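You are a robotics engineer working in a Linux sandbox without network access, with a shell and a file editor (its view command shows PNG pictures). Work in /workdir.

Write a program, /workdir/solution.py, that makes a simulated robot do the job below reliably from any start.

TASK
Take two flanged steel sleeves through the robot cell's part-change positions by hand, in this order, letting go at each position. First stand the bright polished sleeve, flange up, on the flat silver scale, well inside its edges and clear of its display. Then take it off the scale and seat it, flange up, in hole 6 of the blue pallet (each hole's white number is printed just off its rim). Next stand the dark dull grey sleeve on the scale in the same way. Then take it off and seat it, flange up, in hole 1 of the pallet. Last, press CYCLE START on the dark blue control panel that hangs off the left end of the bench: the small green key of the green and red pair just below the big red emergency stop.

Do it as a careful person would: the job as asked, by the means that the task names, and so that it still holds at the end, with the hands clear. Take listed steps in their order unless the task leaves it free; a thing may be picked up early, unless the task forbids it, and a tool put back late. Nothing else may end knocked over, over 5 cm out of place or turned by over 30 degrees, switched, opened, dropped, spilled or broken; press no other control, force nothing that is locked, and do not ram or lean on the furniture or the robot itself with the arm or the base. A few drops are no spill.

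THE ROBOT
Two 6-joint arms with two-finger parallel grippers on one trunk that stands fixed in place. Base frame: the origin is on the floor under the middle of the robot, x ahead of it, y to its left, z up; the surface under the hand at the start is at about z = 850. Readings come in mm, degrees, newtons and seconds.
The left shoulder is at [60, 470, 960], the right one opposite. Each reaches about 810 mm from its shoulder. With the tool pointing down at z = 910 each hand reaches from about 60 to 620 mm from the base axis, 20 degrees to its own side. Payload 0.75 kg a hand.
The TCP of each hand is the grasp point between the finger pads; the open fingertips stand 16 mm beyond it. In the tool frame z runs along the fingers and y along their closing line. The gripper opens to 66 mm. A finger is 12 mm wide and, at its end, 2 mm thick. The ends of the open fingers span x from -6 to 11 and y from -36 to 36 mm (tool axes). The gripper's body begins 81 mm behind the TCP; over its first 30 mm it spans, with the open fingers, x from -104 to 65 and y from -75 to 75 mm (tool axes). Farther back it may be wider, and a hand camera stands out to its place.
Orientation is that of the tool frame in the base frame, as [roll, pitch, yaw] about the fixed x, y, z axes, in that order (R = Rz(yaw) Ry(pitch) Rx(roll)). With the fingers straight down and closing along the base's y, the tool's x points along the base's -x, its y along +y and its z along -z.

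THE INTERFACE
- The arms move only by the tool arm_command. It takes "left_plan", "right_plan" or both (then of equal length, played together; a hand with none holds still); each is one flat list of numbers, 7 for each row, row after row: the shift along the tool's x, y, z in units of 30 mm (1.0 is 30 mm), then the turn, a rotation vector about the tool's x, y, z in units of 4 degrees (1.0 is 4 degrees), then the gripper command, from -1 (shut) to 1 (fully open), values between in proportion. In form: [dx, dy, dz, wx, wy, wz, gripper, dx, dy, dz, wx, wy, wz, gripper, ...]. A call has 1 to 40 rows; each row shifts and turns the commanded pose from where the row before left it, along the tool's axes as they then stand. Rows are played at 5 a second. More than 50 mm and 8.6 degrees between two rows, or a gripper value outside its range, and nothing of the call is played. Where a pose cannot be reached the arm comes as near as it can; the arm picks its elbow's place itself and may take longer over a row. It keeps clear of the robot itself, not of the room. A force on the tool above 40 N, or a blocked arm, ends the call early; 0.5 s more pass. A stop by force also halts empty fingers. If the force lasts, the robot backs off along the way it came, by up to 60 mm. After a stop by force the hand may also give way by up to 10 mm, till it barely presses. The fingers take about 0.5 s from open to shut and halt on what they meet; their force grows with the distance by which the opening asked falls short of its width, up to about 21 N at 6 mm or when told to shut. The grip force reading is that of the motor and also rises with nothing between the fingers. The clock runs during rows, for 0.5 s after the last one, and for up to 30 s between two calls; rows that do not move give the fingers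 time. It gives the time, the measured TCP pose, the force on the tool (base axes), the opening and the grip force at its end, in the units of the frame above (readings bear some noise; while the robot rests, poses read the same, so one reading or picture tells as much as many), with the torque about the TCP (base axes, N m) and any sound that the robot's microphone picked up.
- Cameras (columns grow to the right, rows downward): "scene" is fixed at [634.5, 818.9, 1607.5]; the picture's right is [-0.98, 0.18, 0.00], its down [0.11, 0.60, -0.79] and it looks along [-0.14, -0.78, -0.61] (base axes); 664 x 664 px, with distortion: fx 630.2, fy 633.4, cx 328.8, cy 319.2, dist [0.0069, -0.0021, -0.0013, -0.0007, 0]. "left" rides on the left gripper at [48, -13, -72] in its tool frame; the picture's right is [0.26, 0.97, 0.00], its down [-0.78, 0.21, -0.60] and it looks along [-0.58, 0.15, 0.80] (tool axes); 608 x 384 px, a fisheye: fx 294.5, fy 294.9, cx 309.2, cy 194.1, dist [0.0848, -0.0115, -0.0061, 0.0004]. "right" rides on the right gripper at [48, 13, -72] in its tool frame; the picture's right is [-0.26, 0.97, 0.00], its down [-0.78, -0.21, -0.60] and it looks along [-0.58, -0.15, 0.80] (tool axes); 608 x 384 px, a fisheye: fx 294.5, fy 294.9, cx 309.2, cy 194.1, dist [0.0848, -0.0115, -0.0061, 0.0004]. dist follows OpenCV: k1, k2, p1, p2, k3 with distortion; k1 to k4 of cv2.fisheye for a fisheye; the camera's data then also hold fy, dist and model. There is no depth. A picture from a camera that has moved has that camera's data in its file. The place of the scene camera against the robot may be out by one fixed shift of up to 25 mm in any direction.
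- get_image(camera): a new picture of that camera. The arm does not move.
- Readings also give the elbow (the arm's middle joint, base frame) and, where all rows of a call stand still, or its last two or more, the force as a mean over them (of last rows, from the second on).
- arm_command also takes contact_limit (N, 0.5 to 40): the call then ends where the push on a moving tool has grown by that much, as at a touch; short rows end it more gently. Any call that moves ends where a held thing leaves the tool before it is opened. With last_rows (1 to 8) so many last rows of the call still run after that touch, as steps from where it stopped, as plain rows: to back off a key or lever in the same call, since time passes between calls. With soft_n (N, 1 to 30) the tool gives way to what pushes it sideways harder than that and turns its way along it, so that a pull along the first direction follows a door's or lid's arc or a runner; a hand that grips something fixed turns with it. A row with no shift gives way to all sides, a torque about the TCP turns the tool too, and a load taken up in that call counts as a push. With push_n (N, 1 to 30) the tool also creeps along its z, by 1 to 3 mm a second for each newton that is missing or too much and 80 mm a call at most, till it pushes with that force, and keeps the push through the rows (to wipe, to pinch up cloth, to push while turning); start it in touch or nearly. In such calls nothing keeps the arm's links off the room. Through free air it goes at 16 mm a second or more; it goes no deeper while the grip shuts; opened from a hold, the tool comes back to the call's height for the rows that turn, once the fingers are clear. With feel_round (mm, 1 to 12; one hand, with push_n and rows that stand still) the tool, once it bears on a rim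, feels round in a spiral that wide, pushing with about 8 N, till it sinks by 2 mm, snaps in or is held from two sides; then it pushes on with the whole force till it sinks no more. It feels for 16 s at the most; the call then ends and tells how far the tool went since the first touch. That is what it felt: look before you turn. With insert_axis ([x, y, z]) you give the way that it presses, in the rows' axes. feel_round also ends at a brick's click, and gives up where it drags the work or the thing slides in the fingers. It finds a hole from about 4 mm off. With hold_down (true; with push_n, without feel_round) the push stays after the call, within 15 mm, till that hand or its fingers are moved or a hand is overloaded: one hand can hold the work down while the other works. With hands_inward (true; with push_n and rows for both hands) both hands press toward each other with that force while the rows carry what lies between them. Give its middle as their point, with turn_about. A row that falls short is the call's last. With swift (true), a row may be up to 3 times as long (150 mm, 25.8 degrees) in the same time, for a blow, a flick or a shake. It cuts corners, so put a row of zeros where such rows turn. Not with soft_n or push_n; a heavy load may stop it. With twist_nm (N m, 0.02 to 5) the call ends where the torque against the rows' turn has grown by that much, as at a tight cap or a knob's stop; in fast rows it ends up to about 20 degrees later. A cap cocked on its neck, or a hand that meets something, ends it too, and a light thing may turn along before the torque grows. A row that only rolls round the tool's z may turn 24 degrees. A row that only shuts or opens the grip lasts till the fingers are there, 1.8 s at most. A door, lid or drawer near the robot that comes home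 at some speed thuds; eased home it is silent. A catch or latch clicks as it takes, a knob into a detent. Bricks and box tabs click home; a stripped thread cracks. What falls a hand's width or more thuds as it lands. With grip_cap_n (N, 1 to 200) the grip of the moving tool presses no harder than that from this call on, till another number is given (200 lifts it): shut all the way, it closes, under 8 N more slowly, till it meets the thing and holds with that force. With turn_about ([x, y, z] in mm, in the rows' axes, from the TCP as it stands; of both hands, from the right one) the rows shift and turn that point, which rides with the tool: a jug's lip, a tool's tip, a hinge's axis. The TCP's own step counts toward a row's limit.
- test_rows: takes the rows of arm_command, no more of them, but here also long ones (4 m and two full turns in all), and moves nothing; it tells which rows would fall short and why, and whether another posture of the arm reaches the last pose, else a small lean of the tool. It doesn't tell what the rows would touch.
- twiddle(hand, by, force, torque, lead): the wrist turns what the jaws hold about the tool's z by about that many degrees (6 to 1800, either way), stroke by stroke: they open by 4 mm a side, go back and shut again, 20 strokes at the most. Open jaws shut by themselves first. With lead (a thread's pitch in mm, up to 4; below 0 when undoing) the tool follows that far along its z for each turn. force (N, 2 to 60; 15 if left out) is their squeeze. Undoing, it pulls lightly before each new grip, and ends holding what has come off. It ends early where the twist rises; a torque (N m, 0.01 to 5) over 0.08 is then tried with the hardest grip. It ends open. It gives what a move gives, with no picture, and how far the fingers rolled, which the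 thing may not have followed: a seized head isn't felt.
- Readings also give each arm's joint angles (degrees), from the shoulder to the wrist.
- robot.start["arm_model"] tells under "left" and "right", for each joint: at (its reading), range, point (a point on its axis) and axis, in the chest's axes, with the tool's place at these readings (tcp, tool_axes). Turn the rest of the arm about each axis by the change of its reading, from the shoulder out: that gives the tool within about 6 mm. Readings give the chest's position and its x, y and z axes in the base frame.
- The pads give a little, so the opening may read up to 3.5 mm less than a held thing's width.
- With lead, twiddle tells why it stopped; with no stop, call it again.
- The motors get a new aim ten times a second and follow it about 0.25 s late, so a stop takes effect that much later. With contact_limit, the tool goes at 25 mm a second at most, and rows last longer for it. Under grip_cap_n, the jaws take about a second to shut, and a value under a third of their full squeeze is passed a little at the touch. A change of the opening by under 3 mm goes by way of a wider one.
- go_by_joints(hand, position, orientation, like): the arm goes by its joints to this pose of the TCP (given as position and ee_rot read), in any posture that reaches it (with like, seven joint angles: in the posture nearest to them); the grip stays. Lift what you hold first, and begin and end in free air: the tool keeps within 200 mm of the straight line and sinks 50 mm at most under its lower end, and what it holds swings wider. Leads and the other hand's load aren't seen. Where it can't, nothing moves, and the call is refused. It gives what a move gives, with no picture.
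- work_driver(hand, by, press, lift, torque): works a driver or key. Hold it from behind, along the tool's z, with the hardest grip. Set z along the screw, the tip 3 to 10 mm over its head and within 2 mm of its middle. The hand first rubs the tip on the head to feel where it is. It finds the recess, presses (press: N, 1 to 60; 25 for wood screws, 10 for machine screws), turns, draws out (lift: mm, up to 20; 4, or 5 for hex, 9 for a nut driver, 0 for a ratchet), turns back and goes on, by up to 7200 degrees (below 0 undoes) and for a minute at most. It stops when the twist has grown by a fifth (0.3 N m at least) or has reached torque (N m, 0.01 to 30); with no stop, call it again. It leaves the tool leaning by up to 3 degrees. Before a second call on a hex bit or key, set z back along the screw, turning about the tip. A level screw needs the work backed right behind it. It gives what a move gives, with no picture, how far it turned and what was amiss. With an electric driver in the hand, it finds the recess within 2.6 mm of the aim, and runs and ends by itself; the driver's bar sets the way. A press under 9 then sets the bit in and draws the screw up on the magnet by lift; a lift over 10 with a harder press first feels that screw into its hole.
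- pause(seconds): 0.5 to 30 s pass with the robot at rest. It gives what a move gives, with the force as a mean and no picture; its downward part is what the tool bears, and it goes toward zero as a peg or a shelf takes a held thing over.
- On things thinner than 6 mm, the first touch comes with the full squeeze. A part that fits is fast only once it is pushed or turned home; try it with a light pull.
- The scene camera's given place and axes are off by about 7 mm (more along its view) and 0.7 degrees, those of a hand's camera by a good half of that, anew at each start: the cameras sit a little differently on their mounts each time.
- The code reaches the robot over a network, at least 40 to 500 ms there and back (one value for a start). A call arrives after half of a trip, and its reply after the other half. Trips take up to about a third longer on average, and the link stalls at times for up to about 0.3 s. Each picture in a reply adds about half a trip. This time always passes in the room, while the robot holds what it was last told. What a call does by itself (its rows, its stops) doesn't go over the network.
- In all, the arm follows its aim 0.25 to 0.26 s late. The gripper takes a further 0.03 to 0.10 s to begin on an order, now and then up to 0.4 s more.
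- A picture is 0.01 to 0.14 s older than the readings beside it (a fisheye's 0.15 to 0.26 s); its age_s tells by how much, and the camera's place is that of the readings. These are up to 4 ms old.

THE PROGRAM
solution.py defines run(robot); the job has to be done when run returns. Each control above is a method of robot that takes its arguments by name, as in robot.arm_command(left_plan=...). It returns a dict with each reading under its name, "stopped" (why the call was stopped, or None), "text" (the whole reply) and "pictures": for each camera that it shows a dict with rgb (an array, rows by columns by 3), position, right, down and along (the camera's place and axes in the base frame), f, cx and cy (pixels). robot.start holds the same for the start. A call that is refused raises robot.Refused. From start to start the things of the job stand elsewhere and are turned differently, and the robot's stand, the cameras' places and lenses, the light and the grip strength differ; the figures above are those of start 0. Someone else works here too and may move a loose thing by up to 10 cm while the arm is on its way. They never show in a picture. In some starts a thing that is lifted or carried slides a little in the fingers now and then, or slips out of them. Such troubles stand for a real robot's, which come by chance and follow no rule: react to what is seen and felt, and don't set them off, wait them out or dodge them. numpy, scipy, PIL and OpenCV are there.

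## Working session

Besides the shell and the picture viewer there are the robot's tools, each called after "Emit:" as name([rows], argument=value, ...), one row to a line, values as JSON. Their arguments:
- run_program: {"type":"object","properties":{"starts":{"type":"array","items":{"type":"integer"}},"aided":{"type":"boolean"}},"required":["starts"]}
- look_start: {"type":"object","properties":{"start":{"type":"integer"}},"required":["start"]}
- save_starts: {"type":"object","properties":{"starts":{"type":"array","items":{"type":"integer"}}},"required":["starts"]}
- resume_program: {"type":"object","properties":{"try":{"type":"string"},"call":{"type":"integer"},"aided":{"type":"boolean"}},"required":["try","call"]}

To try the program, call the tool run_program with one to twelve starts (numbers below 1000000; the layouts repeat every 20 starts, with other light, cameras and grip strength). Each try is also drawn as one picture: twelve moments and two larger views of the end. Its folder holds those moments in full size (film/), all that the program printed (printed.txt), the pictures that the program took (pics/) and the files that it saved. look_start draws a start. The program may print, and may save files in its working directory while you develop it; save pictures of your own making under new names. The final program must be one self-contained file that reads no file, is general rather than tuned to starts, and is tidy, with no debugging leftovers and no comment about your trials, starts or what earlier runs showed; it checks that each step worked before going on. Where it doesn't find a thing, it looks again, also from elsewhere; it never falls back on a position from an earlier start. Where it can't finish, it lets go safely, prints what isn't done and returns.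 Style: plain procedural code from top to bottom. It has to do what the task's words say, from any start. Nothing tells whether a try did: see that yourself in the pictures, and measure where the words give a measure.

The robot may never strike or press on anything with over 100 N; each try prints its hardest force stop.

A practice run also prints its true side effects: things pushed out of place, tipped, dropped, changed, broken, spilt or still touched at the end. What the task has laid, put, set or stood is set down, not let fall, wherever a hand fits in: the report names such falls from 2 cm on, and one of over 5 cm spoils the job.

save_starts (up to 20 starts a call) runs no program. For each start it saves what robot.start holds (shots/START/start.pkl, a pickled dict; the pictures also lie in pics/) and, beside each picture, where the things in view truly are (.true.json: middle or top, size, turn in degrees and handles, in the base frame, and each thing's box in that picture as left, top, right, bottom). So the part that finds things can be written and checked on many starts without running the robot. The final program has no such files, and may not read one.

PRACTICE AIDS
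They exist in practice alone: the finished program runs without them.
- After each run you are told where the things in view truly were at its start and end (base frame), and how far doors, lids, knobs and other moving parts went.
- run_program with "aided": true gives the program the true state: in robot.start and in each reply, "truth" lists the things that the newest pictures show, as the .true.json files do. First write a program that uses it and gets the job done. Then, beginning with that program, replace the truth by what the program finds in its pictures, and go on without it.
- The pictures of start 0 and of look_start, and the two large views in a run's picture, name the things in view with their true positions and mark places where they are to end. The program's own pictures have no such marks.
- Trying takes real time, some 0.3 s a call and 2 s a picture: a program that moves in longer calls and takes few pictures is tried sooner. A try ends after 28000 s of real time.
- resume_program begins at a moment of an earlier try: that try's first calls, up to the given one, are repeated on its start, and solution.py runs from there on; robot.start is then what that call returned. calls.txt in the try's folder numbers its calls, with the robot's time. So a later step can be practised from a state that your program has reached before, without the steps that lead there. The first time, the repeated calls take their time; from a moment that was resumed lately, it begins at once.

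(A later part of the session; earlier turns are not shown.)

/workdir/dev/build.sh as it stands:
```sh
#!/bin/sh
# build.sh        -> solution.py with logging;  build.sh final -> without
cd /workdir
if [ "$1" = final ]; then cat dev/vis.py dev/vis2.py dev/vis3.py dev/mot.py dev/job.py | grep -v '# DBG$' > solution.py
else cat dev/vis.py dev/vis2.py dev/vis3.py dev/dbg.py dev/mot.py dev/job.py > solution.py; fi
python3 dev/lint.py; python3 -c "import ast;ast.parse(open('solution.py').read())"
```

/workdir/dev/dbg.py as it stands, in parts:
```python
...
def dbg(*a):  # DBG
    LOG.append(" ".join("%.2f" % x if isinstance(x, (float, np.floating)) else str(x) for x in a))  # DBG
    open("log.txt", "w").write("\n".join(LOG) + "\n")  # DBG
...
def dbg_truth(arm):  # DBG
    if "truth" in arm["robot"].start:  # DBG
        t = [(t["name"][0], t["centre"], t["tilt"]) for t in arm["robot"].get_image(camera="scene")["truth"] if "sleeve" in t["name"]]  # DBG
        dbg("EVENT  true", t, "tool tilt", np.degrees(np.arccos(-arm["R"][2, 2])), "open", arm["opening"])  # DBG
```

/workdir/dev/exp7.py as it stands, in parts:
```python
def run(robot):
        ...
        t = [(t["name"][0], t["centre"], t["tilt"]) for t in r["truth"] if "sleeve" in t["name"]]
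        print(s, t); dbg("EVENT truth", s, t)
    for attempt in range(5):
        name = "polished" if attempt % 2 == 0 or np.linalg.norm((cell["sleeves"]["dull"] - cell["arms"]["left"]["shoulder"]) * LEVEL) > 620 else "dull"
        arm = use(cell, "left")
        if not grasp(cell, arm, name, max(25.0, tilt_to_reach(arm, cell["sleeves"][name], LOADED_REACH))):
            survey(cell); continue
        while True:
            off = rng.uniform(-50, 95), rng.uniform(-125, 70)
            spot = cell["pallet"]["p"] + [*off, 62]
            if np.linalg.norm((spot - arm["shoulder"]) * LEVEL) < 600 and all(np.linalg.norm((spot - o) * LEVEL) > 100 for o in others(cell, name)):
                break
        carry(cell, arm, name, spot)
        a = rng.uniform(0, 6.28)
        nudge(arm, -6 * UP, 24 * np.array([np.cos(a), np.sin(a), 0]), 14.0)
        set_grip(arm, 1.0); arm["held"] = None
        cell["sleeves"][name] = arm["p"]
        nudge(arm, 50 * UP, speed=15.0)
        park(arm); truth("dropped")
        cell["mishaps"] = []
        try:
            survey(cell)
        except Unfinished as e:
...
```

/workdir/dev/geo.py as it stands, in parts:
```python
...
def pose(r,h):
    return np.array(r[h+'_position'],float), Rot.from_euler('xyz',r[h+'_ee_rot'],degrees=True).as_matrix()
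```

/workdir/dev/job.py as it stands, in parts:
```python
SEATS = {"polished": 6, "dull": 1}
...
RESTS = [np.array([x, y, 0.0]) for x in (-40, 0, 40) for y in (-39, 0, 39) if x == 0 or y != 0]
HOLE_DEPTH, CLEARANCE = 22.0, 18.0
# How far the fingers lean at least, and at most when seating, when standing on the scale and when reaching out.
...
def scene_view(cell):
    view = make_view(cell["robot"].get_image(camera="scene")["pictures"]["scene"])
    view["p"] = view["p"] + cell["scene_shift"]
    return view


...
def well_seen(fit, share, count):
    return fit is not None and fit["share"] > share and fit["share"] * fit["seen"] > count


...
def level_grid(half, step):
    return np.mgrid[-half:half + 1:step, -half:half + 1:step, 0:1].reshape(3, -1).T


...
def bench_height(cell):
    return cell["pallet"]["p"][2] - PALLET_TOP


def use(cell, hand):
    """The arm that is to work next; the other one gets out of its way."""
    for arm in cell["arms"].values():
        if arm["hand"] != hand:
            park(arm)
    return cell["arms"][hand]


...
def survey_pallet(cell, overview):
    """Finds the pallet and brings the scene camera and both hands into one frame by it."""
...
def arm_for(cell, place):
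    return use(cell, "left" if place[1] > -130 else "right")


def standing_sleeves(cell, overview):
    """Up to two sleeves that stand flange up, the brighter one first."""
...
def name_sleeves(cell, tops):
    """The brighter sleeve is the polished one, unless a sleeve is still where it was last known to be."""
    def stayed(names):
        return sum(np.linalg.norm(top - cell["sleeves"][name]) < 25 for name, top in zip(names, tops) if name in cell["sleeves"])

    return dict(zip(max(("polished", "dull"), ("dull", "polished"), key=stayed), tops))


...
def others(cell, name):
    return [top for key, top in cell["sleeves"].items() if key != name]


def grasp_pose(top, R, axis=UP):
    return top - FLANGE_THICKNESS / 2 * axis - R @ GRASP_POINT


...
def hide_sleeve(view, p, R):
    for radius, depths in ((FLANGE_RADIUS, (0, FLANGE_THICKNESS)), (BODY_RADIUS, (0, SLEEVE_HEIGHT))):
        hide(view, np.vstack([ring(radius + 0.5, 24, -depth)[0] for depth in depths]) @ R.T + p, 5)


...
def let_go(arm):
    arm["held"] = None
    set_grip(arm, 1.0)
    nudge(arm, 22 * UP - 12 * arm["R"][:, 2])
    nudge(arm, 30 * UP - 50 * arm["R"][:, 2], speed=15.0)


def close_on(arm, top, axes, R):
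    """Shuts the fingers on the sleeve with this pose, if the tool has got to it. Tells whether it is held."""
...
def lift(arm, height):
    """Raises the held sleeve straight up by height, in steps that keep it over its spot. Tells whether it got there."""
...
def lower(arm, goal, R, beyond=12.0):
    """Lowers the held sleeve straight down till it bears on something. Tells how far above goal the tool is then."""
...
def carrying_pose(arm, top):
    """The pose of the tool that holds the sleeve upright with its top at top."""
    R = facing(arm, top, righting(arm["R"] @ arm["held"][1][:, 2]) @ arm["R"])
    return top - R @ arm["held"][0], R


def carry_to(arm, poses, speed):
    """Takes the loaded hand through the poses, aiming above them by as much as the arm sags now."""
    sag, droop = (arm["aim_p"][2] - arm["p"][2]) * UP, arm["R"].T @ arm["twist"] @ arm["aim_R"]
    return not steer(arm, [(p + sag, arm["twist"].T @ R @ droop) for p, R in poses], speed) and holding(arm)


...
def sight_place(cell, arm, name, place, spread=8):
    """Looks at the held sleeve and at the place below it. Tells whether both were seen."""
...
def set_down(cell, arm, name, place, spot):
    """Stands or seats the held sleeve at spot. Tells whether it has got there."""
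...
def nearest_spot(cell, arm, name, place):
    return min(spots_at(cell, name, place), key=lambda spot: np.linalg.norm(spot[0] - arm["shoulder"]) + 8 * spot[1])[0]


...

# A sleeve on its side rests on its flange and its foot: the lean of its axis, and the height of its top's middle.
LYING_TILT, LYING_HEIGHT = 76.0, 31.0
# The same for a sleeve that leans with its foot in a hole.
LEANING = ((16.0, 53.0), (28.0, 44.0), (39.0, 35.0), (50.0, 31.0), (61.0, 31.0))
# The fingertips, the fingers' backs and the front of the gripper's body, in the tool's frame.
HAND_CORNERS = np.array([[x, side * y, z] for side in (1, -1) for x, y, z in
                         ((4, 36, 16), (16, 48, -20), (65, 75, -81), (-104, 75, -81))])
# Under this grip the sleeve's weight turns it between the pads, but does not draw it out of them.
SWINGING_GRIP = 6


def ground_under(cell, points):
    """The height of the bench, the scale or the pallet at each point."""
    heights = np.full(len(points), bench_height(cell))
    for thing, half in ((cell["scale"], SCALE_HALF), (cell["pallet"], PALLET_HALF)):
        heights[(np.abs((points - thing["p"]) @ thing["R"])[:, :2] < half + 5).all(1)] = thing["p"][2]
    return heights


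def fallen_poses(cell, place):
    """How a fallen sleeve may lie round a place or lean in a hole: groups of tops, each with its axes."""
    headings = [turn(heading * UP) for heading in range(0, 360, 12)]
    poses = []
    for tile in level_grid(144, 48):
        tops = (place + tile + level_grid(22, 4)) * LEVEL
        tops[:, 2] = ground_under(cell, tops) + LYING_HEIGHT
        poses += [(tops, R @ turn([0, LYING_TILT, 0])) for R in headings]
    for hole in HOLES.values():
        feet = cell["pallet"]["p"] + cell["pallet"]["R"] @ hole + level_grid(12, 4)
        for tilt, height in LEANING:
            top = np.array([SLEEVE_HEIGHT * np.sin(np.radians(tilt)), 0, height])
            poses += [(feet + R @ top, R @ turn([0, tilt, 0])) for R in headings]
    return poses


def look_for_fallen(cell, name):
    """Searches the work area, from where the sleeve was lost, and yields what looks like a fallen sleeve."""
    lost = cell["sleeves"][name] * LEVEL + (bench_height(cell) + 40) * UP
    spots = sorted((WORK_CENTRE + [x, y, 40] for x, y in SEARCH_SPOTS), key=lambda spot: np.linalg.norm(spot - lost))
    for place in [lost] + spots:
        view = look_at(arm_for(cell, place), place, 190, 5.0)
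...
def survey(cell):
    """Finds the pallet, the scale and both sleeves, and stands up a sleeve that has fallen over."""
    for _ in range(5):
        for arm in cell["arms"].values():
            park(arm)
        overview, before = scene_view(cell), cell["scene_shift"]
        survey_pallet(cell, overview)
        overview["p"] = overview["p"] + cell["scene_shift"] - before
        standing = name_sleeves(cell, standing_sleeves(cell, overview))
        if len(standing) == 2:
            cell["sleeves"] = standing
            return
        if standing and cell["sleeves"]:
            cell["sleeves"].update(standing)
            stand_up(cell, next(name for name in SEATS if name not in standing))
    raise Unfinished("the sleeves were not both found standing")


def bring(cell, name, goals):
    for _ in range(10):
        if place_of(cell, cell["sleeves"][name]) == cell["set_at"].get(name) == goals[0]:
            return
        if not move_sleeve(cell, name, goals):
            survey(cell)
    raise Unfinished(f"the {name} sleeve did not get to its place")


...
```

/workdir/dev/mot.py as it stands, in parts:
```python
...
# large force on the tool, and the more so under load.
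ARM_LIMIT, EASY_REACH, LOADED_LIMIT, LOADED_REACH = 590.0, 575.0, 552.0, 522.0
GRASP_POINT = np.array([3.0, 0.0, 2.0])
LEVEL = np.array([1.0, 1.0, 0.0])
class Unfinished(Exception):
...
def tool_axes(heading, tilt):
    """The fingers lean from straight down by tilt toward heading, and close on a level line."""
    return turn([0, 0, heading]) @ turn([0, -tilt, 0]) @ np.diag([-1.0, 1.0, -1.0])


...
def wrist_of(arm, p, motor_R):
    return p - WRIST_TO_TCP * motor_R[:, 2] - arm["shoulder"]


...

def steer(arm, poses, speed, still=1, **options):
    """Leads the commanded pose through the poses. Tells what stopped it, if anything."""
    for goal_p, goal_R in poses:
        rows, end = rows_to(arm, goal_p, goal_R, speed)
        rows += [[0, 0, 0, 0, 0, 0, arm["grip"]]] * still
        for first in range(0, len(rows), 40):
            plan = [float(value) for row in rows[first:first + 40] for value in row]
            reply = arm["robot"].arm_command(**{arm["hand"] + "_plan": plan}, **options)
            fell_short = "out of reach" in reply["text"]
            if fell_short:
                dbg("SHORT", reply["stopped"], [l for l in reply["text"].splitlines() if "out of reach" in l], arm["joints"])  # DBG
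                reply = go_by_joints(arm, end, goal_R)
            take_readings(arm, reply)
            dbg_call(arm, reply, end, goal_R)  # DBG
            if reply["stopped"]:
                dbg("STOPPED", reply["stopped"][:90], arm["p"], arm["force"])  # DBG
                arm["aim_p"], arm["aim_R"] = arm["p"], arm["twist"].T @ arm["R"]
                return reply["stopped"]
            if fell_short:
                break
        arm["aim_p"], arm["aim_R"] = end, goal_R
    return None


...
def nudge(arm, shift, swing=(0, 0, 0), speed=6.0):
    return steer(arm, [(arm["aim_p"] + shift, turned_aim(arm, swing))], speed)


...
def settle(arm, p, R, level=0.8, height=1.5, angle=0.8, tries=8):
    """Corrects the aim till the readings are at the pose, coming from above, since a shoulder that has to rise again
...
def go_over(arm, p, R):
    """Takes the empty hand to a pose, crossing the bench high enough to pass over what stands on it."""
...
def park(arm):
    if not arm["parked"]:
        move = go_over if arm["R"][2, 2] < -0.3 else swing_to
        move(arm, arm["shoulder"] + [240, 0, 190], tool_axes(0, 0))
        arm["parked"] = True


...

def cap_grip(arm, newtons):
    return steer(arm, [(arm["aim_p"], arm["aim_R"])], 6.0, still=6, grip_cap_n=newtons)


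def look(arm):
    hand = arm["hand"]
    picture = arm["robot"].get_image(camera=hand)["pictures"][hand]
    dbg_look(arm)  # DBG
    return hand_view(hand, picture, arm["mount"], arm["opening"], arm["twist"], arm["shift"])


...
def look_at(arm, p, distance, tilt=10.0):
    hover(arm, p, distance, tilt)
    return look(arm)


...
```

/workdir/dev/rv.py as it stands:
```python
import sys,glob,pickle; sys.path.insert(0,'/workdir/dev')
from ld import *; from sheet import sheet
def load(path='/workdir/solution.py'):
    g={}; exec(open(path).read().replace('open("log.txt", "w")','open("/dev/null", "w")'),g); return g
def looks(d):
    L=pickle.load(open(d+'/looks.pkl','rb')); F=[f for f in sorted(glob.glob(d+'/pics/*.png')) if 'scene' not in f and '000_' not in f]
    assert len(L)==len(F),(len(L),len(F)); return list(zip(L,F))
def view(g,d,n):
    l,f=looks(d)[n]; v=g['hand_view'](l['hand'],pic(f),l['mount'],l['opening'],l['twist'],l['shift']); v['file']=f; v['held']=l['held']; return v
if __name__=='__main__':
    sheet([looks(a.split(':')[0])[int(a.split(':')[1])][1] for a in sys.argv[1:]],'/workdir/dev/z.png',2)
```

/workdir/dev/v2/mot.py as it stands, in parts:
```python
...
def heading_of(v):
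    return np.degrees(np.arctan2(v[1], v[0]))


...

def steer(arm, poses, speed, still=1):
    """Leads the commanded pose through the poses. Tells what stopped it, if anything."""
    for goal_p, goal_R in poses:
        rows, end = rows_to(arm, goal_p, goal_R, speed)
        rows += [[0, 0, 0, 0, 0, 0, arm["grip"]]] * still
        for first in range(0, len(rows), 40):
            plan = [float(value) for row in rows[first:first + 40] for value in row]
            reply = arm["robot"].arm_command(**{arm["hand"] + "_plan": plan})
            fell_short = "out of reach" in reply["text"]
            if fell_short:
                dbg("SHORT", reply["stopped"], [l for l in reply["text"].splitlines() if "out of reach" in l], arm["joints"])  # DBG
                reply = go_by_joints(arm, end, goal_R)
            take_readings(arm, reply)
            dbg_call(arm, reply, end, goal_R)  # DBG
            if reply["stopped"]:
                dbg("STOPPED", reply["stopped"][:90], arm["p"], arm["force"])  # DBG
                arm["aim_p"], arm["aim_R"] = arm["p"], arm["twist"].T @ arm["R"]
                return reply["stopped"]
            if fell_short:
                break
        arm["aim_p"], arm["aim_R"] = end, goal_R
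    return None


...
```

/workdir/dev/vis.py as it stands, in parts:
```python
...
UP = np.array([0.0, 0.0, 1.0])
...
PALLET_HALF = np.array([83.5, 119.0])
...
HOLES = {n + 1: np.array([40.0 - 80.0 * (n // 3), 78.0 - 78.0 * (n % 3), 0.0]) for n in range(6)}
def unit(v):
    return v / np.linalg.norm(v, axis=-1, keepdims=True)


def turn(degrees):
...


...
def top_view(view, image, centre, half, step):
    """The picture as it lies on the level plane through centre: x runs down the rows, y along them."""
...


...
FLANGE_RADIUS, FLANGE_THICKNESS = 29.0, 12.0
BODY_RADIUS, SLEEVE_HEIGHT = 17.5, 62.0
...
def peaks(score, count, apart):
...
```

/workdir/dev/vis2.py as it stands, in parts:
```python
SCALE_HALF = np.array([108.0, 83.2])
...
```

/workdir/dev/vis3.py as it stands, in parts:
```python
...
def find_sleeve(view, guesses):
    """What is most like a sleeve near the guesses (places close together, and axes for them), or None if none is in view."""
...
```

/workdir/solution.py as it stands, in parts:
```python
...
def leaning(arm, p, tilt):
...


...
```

View /workdir/dev/z.png

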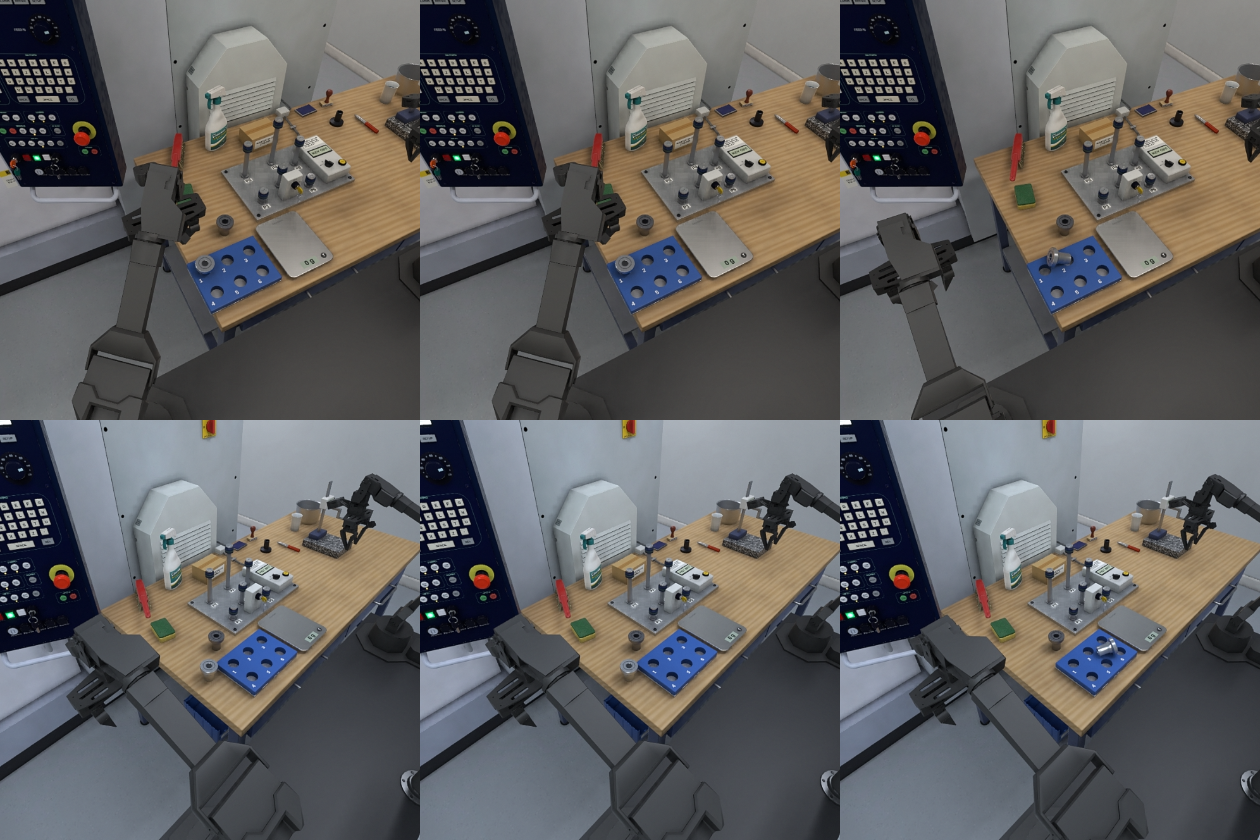

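```bash
cd /workdir && python3 - <<'EOF'
s=open('dev/job.py').read()
a=s.index('# A sleeve on its side rests'); b=s.index('def bring(cell')
s=s[:a]+'''# A sleeve on its side rests on its flange and its foot: the lean of its axis, and the height of its top's middle.
LYING_TILT, LYING_HEIGHT = 76.0, 31.0
# The same for a sleeve that leans with its foot in a hole.
LEANING = ((16.0, 53.0), (28.0, 44.0), (39.0, 35.0), (50.0, 31.0), (61.0, 31.0))
# Points on the fingers and on the front of the gripper's body, in the tool's frame.
HAND_POINTS = np.array([[x, side * y, z] for side in (1, -1) for x, y, z in ((4, 36, 16), (16, 48, -20))]
                       + [[x, y, -81] for x in (65, 10, -45, -104) for y in (-75, -25, 25, 75)])


def ground_under(cell, points):
    """The height of the bench, the scale or the pallet at each point."""
    heights = np.full(len(points), bench_height(cell))
    for thing, half in ((cell["scale"], SCALE_HALF), (cell["pallet"], PALLET_HALF)):
        heights[(np.abs((points - thing["p"]) @ thing["R"])[:, :2] < half + 5).all(1)] = thing["p"][2]
    return heights


def headroom(cell, name, points):
    """How far the points stay from the ground, from the other sleeve and from the fixture behind the scale."""
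    beyond = (points - cell["scale"]["p"]) @ cell["scale"]["R"] - FIXTURE_CORNER
    gaps = [points[:, 2] - ground_under(cell, points), np.maximum(-beyond[:, 0], beyond[:, 1])]
    for other in others(cell, name):
        gaps.append(np.maximum(np.linalg.norm((points - other) * LEVEL, axis=1) - FLANGE_RADIUS - 8, points[:, 2] - other[2]))
    return np.min(gaps)


def changed_places(cell, overview):
    """Where the scene camera shows something of a sleeve's size that differs from its first picture."""
    change = np.log((overview["rgb"] + 20) / (cell["first_picture"] + 20))
    change = np.clip(np.abs(change - np.median(change, (0, 1))).max(2) - 0.06, 0, 0.3)
    image, _, grid = top_view(overview, change, cell["pallet"]["p"] + [60, -100, 10], 280, 5.0)
    score = cv2.GaussianBlur(image, (0, 0), 4) - 0.7 * cv2.GaussianBlur(image, (0, 0), 14)
    return [grid[row, column] for value, row, column in peaks(score, 8, 13) if value > 0.06]


def fallen_poses(cell, place):
    """How a fallen sleeve may lie or lean in a hole near a place: groups of tops, each with its axes."""
    headings = [turn(heading * UP) for heading in range(0, 360, 12)]
    poses = []
    for tile in level_grid(48, 48):
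        tops = place + tile + level_grid(22, 4)
        tops[:, 2] = ground_under(cell, tops) + LYING_HEIGHT
        poses += [(tops, R @ turn([0, LYING_TILT, 0])) for R in headings]
    for hole in HOLES.values():
        feet = cell["pallet"]["p"] + cell["pallet"]["R"] @ hole + level_grid(12, 4)
        for tilt, height in LEANING * int(np.linalg.norm(feet.mean(0) - place) < 75):
            top = np.array([SLEEVE_HEIGHT * np.sin(np.radians(tilt)), 0, height])
            poses += [(feet + R @ top, R @ turn([0, tilt, 0])) for R in headings]
    return poses


def sight_fallen(view, fallen, spread):
    """The pose of a fallen sleeve, seen anew within about spread mm of where it was, or None."""
    fit = find_sleeve(view, [(fallen["p"] + level_grid(spread, 4) + rise * spread * UP, turn(swing * spread * UP) @ fallen["R"])
                             for rise in (-0.4, 0, 0.4) for swing in (-0.3, 0, 0.3)])
    return fit if well_seen(fit, 0.45, 60) else None


def look_for_fallen(cell, name, overview):
    """Looks where the scene has changed, nearest to where the sleeve was lost first, and takes a second look at a find."""
    for place in sorted(changed_places(cell, overview), key=lambda place: np.linalg.norm(place - cell["sleeves"][name])):
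        arm = arm_for(cell, place)
        view = look_at(arm, place, 150, 5.0)
        for other in others(cell, name):
            hide_sleeve(view, other, np.eye(3))
        fallen = find_sleeve(view, fallen_poses(cell, place))
        if well_seen(fallen, 0.5, 80):
            fallen = sight_fallen(look_at(arm, fallen["p"], 70, 25.0), fallen, 16)
            if fallen is not None:
                return fallen
    return None


def wrist_angles(arm, p, R):
    """How far the wrist has to bend, and the tool to roll about the fingers, for a pose."""
    wrist = wrist_of(arm, p, R)
    dip = np.degrees(np.arccos(min(np.linalg.norm(wrist) / STRAIGHT_ARM, 1.0)))
    forearm = turn(dip * unit(np.cross(UP, wrist))) @ unit(wrist)
    hinge = np.cross(forearm, R[:, 2]) @ R
    return np.degrees([np.arccos(forearm @ R[:, 2]), np.arctan2(hinge[0], hinge[1])])


def picking_pose(fallen, tilt, roll):
    """The tool's pose that would lean by tilt if the sleeve stood, rolled about the sleeve's axis."""
    axis = fallen["R"][:, 2]
    R = turn(roll * axis) @ tool_axes(heading_of(axis), tilt - np.degrees(np.arccos(axis[2])))
    return grasp_pose(fallen["p"], R, axis), R


def picking_cost(cell, arm, name, fallen, tilt, roll):
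    p, R = picking_pose(fallen, tilt, roll)
    room = headroom(cell, name, HAND_POINTS @ R.T + p)
    reach = np.linalg.norm(wrist_of(arm, p + 40 * UP, R))
    bend, spin = wrist_angles(arm, p, R)
    if room < 1 or reach > EASY_REACH or not 15 < bend < 120 or abs(spin) > 165:
        return np.inf
    cost = 0.1 * abs(spin) + 0.3 * abs(roll) + abs(tilt - 36) + 4 * max(8 - room, 0) + max(reach - LOADED_REACH, 0)
    return cost + 30 * cell["mishaps"].count((arm["hand"], "fallen"))


def roll_tool(arm, degrees):
    """Rolls the tool about the fingers."""
    return steer(arm, [(arm["aim_p"], arm["aim_R"] @ turn(part * degrees * UP)) for part in (0.5, 1.0)], 15.0)


def grasp_fallen(arm, fallen, tilt, roll):
    """Takes hold of a fallen sleeve by its flange. Tells whether it is held."""
    p, R = picking_pose(fallen, tilt, roll)
    above = p - 60 * R[:, 2] + 45 * UP
    spin = wrist_angles(arm, above, R)[1]
    if go_over(arm, above, R @ turn(-spin * UP)) or roll_tool(arm, spin):
        return False
    for spread, back in ((28, 48), (8, 30), (4, 0)):
        seen = sight_fallen(look(arm), fallen, spread)
        if seen is None and back:
            return False
        fallen = seen or fallen
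        p, R = picking_pose(fallen, tilt, roll)
        settle(arm, p - back * R[:, 2], R, 1.0 + spread / 10, 1.5 + spread / 5)
    return close_on(arm, fallen["p"], fallen["R"], R)


def unwind(arm):
    roll_tool(arm, -wrist_angles(arm, arm["aim_p"], arm["aim_R"])[1])


def stand_up(cell, name, fallen):
    """Picks up a sleeve that has fallen over and stands it on the pallet or, with the right hand, on the scale."""
    cost, hand, tilt, roll = min((picking_cost(cell, arm, name, fallen, tilt, roll), hand, tilt, roll)
                                 for hand, arm in cell["arms"].items() for tilt in range(28, 45, 4) for roll in range(-90, 91, 6))
    dbg("EVENT fallen", hand, tilt, roll, cost, fallen["p"], heading_of(fallen["R"][:, 2]), np.degrees(np.arccos(fallen["R"][2, 2])))  # DBG
    if np.isinf(cost):
        raise Unfinished(f"the {name} sleeve has fallen where no hand can pick it up")
    arm, place = use(cell, hand), "pallet" if hand == "left" else "scale"
    cell["mishaps"].append((hand, "fallen"))
    cell["sleeves"][name] = fallen["p"]
    if grasp_fallen(arm, fallen, tilt, roll):
        spot = nearest_spot(cell, arm, name, place)
        p, R = carrying_pose(arm, spot * LEVEL + (cell["pallet"]["p"][2] + 2 * SLEEVE_HEIGHT) * UP)
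        stood = lift(arm, 40) and carry_to(arm, [(0.7 * arm["p"] * LEVEL + p * [0.3, 0.3, 1], arm["R"])], 10.0)
        if stood:
            unwind(arm)
            stood = carry_to(arm, [(p, R)], 10.0)
        dbg_truth(arm)  # DBG
        if stood:
            sight_place(cell, arm, name, place, 32)
            settle(arm, *carrying_pose(arm, spot + 25 * UP), 3.0, 6.0)
            stood = set_down(cell, arm, name, place, spot)
        if not stood:
            lower(arm, arm["p"], arm["R"], 150.0)
        dbg("EVENT stood", stood)  # DBG
        nudge(arm, 4 * UP)
        let_go(arm)
    nudge(arm, 40 * UP, speed=15.0)
    unwind(arm)


def survey(cell):
    """Finds the pallet, the scale and both sleeves, and stands up a sleeve that has fallen over."""
    for _ in range(4):
        for arm in cell["arms"].values():
            park(arm)
        overview, before = scene_view(cell), cell["scene_shift"]
        cell.setdefault("first_picture", overview["rgb"])
        survey_pallet(cell, overview)
        overview["p"] = overview["p"] + cell["scene_shift"] - before
        standing = name_sleeves(cell, standing_sleeves(cell, overview))
        if len(standing) == 2:
            cell["sleeves"] = standing
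            return
        if standing and cell["sleeves"]:
            cell["sleeves"].update(standing)
            name = next(name for name in SEATS if name not in standing)
            fallen = look_for_fallen(cell, name, overview)
            if fallen is not None:
                stand_up(cell, name, fallen)
    raise Unfinished("the sleeves were not both found standing")


'''+s[b:]
s=s.replace('''HOLE_DEPTH, CLEARANCE =''','''# The fixture stands behind this point, given from the scale's middle, and to its right.
FIXTURE_CORNER = np.array([115.0, 150.0, 0.0])
HOLE_DEPTH, CLEARANCE =''')
open('dev/job.py','w').write(s)
m=open('dev/mot.py').read()
m=m.replace('''ARM_LIMIT, EASY_REACH, LOADED_LIMIT, LOADED_REACH = 590.0, 575.0, 552.0, 522.0''','''STRAIGHT_ARM, ARM_LIMIT, EASY_REACH, LOADED_LIMIT, LOADED_REACH = 606.0, 590.0, 575.0, 552.0, 522.0''')
a=m.index('def cap_grip'); b=m.index('def look(arm)')
m=m[:a]+m[b:]
m=m.replace('def steer(arm, poses, speed, still=1, **options):','def steer(arm, poses, speed, still=1):').replace('plan}, **options)','plan})')
open('dev/mot.py','w').write(m)
EOF
sh dev/build.sh; python3 - <<'EOF'
import json,glob,numpy as np
for s in range(20):
    T={}
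    for f in glob.glob('/workdir/shots/%d/pics/*.true.json'%s):
        j=json.load(open(f)); j=j if isinstance(j,list) else j.get('things',j)
        for t in j: T[t['name']]=t
    if s==0: print(list(T)); 
    sc=T.get('bench scale',{}).get('centre'); k=T.get('fixture key',{}).get('centre')
    print(s,sc,k,[ (n[-5:],t.get('centre')) for n,t in T.items() if 'pad' in n and s<2],end=' | ')
EOF
```

```text
['polished sleeve', 'bench scale pan', 'pallet nest 6', 'dull sleeve', 'pallet nest 1', 'cycle start key', 'bench scale tare button', 'path clear button', 'path selector', 'fixture key', 'touch pad five', 'plain spare fixture key', 'bench scale']
0 [361.0, -190.0, 859.0] [537.0, -240.0, 941.0] [(' five', [585.0, -340.0, 911.0])] | 1 [350.0, -176.0, 859.0] [487.0, -190.0, 941.0] [(' five', [535.0, -290.0, 911.0]), ('d six', [655.0, -310.0, 991.0])] | 2 [352.0, -240.0, 859.0] [537.0, -290.0, 941.0] [] | 3 [344.0, -190.0, 859.0] [537.0, -240.0, 941.0] [] | 4 [350.0, -262.0, 859.0] [487.0, -240.0, 941.0] [] | 5 [400.0, -195.0, 859.0] [537.0, -190.0, 941.0] [] | 6 None [537.0, -240.0, 941.0] [] | 7 [400.0, -209.0, 859.0] [537.0, -290.0, 941.0] [] | 8 [400.0, -254.0, 859.0] [537.0, -240.0, 941.0] [] | 9 None [487.0, -240.0, 941.0] [] | 10 [338.0, -190.0, 859.0] [537.0, -240.0, 941.0] [] | 11 [400.0, -175.0, 859.0] [537.0, -290.0, 941.0] [] | 12 [350.0, -151.0, 859.0] [487.0, -240.0, 941.0] [] | 13 None [487.0, -240.0, 941.0] [] | 14 None [487.0, -190.0, 941.0] [] | 15 [400.0, -216.0, 859.0] [537.0, -190.0, 941.0] [] | 16 [350.0, -138.0, 859.0] [487.0, -240.0, 941.0] [] | 17 [359.0, -190.0, 859.0] [537.0, -240.0, 941.0] [] | 18 [350.0, -179.0, 859.0] [487.0, -190.0, 941.0] [] | 19 [338.0, -140.0, 859.0] [537.0, -190.0, 941.0] [] | 
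```

```bash
cd /workdir && python3 - <<'EOF'
s=open('dev/job.py').read()
s=s.replace('''# The fixture stands behind this point, given from the scale's middle, and to its right.
FIXTURE_CORNER = np.array([115.0, 150.0, 0.0])
''','''# Behind the scale, the fixture and its posts take up the bench as far to the left as this.
FIXTURE_LEFT = -65.0
''')
s=s.replace('''    beyond = (points - cell["scale"]["p"]) @ cell["scale"]["R"] - FIXTURE_CORNER
    gaps = [points[:, 2] - ground_under(cell, points), np.maximum(-beyond[:, 0], beyond[:, 1])]
''','''    behind_scale = points[:, 0] - cell["scale"]["p"][0] - SCALE_HALF[0]
    gaps = [points[:, 2] - ground_under(cell, points), np.maximum(-behind_scale, points[:, 1] - FIXTURE_LEFT)]
''')
s=s.replace('for roll in range(-90, 91, 6))','for roll in range(0, 360, 6))').replace('0.3 * abs(roll) + abs(tilt - 36)','20 * abs(R[2, 1]) + abs(tilt - 36)')
open('dev/job.py','w').write(s)
EOF
sh dev/build.sh
python3 - <<'EOF'
import sys; sys.path.insert(0,'/workdir/dev')
from rv import *
g=load(); globals().update(g)
arm=dict(shoulder=np.array([60,470,960.]),twist=np.eye(3))
p=np.array([340,100,930.]); R=leaning(arm,p,10)
for a in (0,40,-150): print(a,wrist_angles(arm,p,R@turn(a*UP)))
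EOF
sed -i 's/24 \* np.array/40 * np.array/; s/nudge(arm, -6 \* UP,/nudge(arm, 0 * UP,/; s/range(5)/range(4)/; s/rng.uniform(-50, 95), rng.uniform(-125, 70)/rng.uniform(-35, 70), rng.uniform(-110, 60)/' dev/exp7.py; cat dev/exp7.py >> solution.py
```

```text
0 [60.7 -0. ]
40 [60.7 40. ]
-150 [  60.7 -150. ]
```

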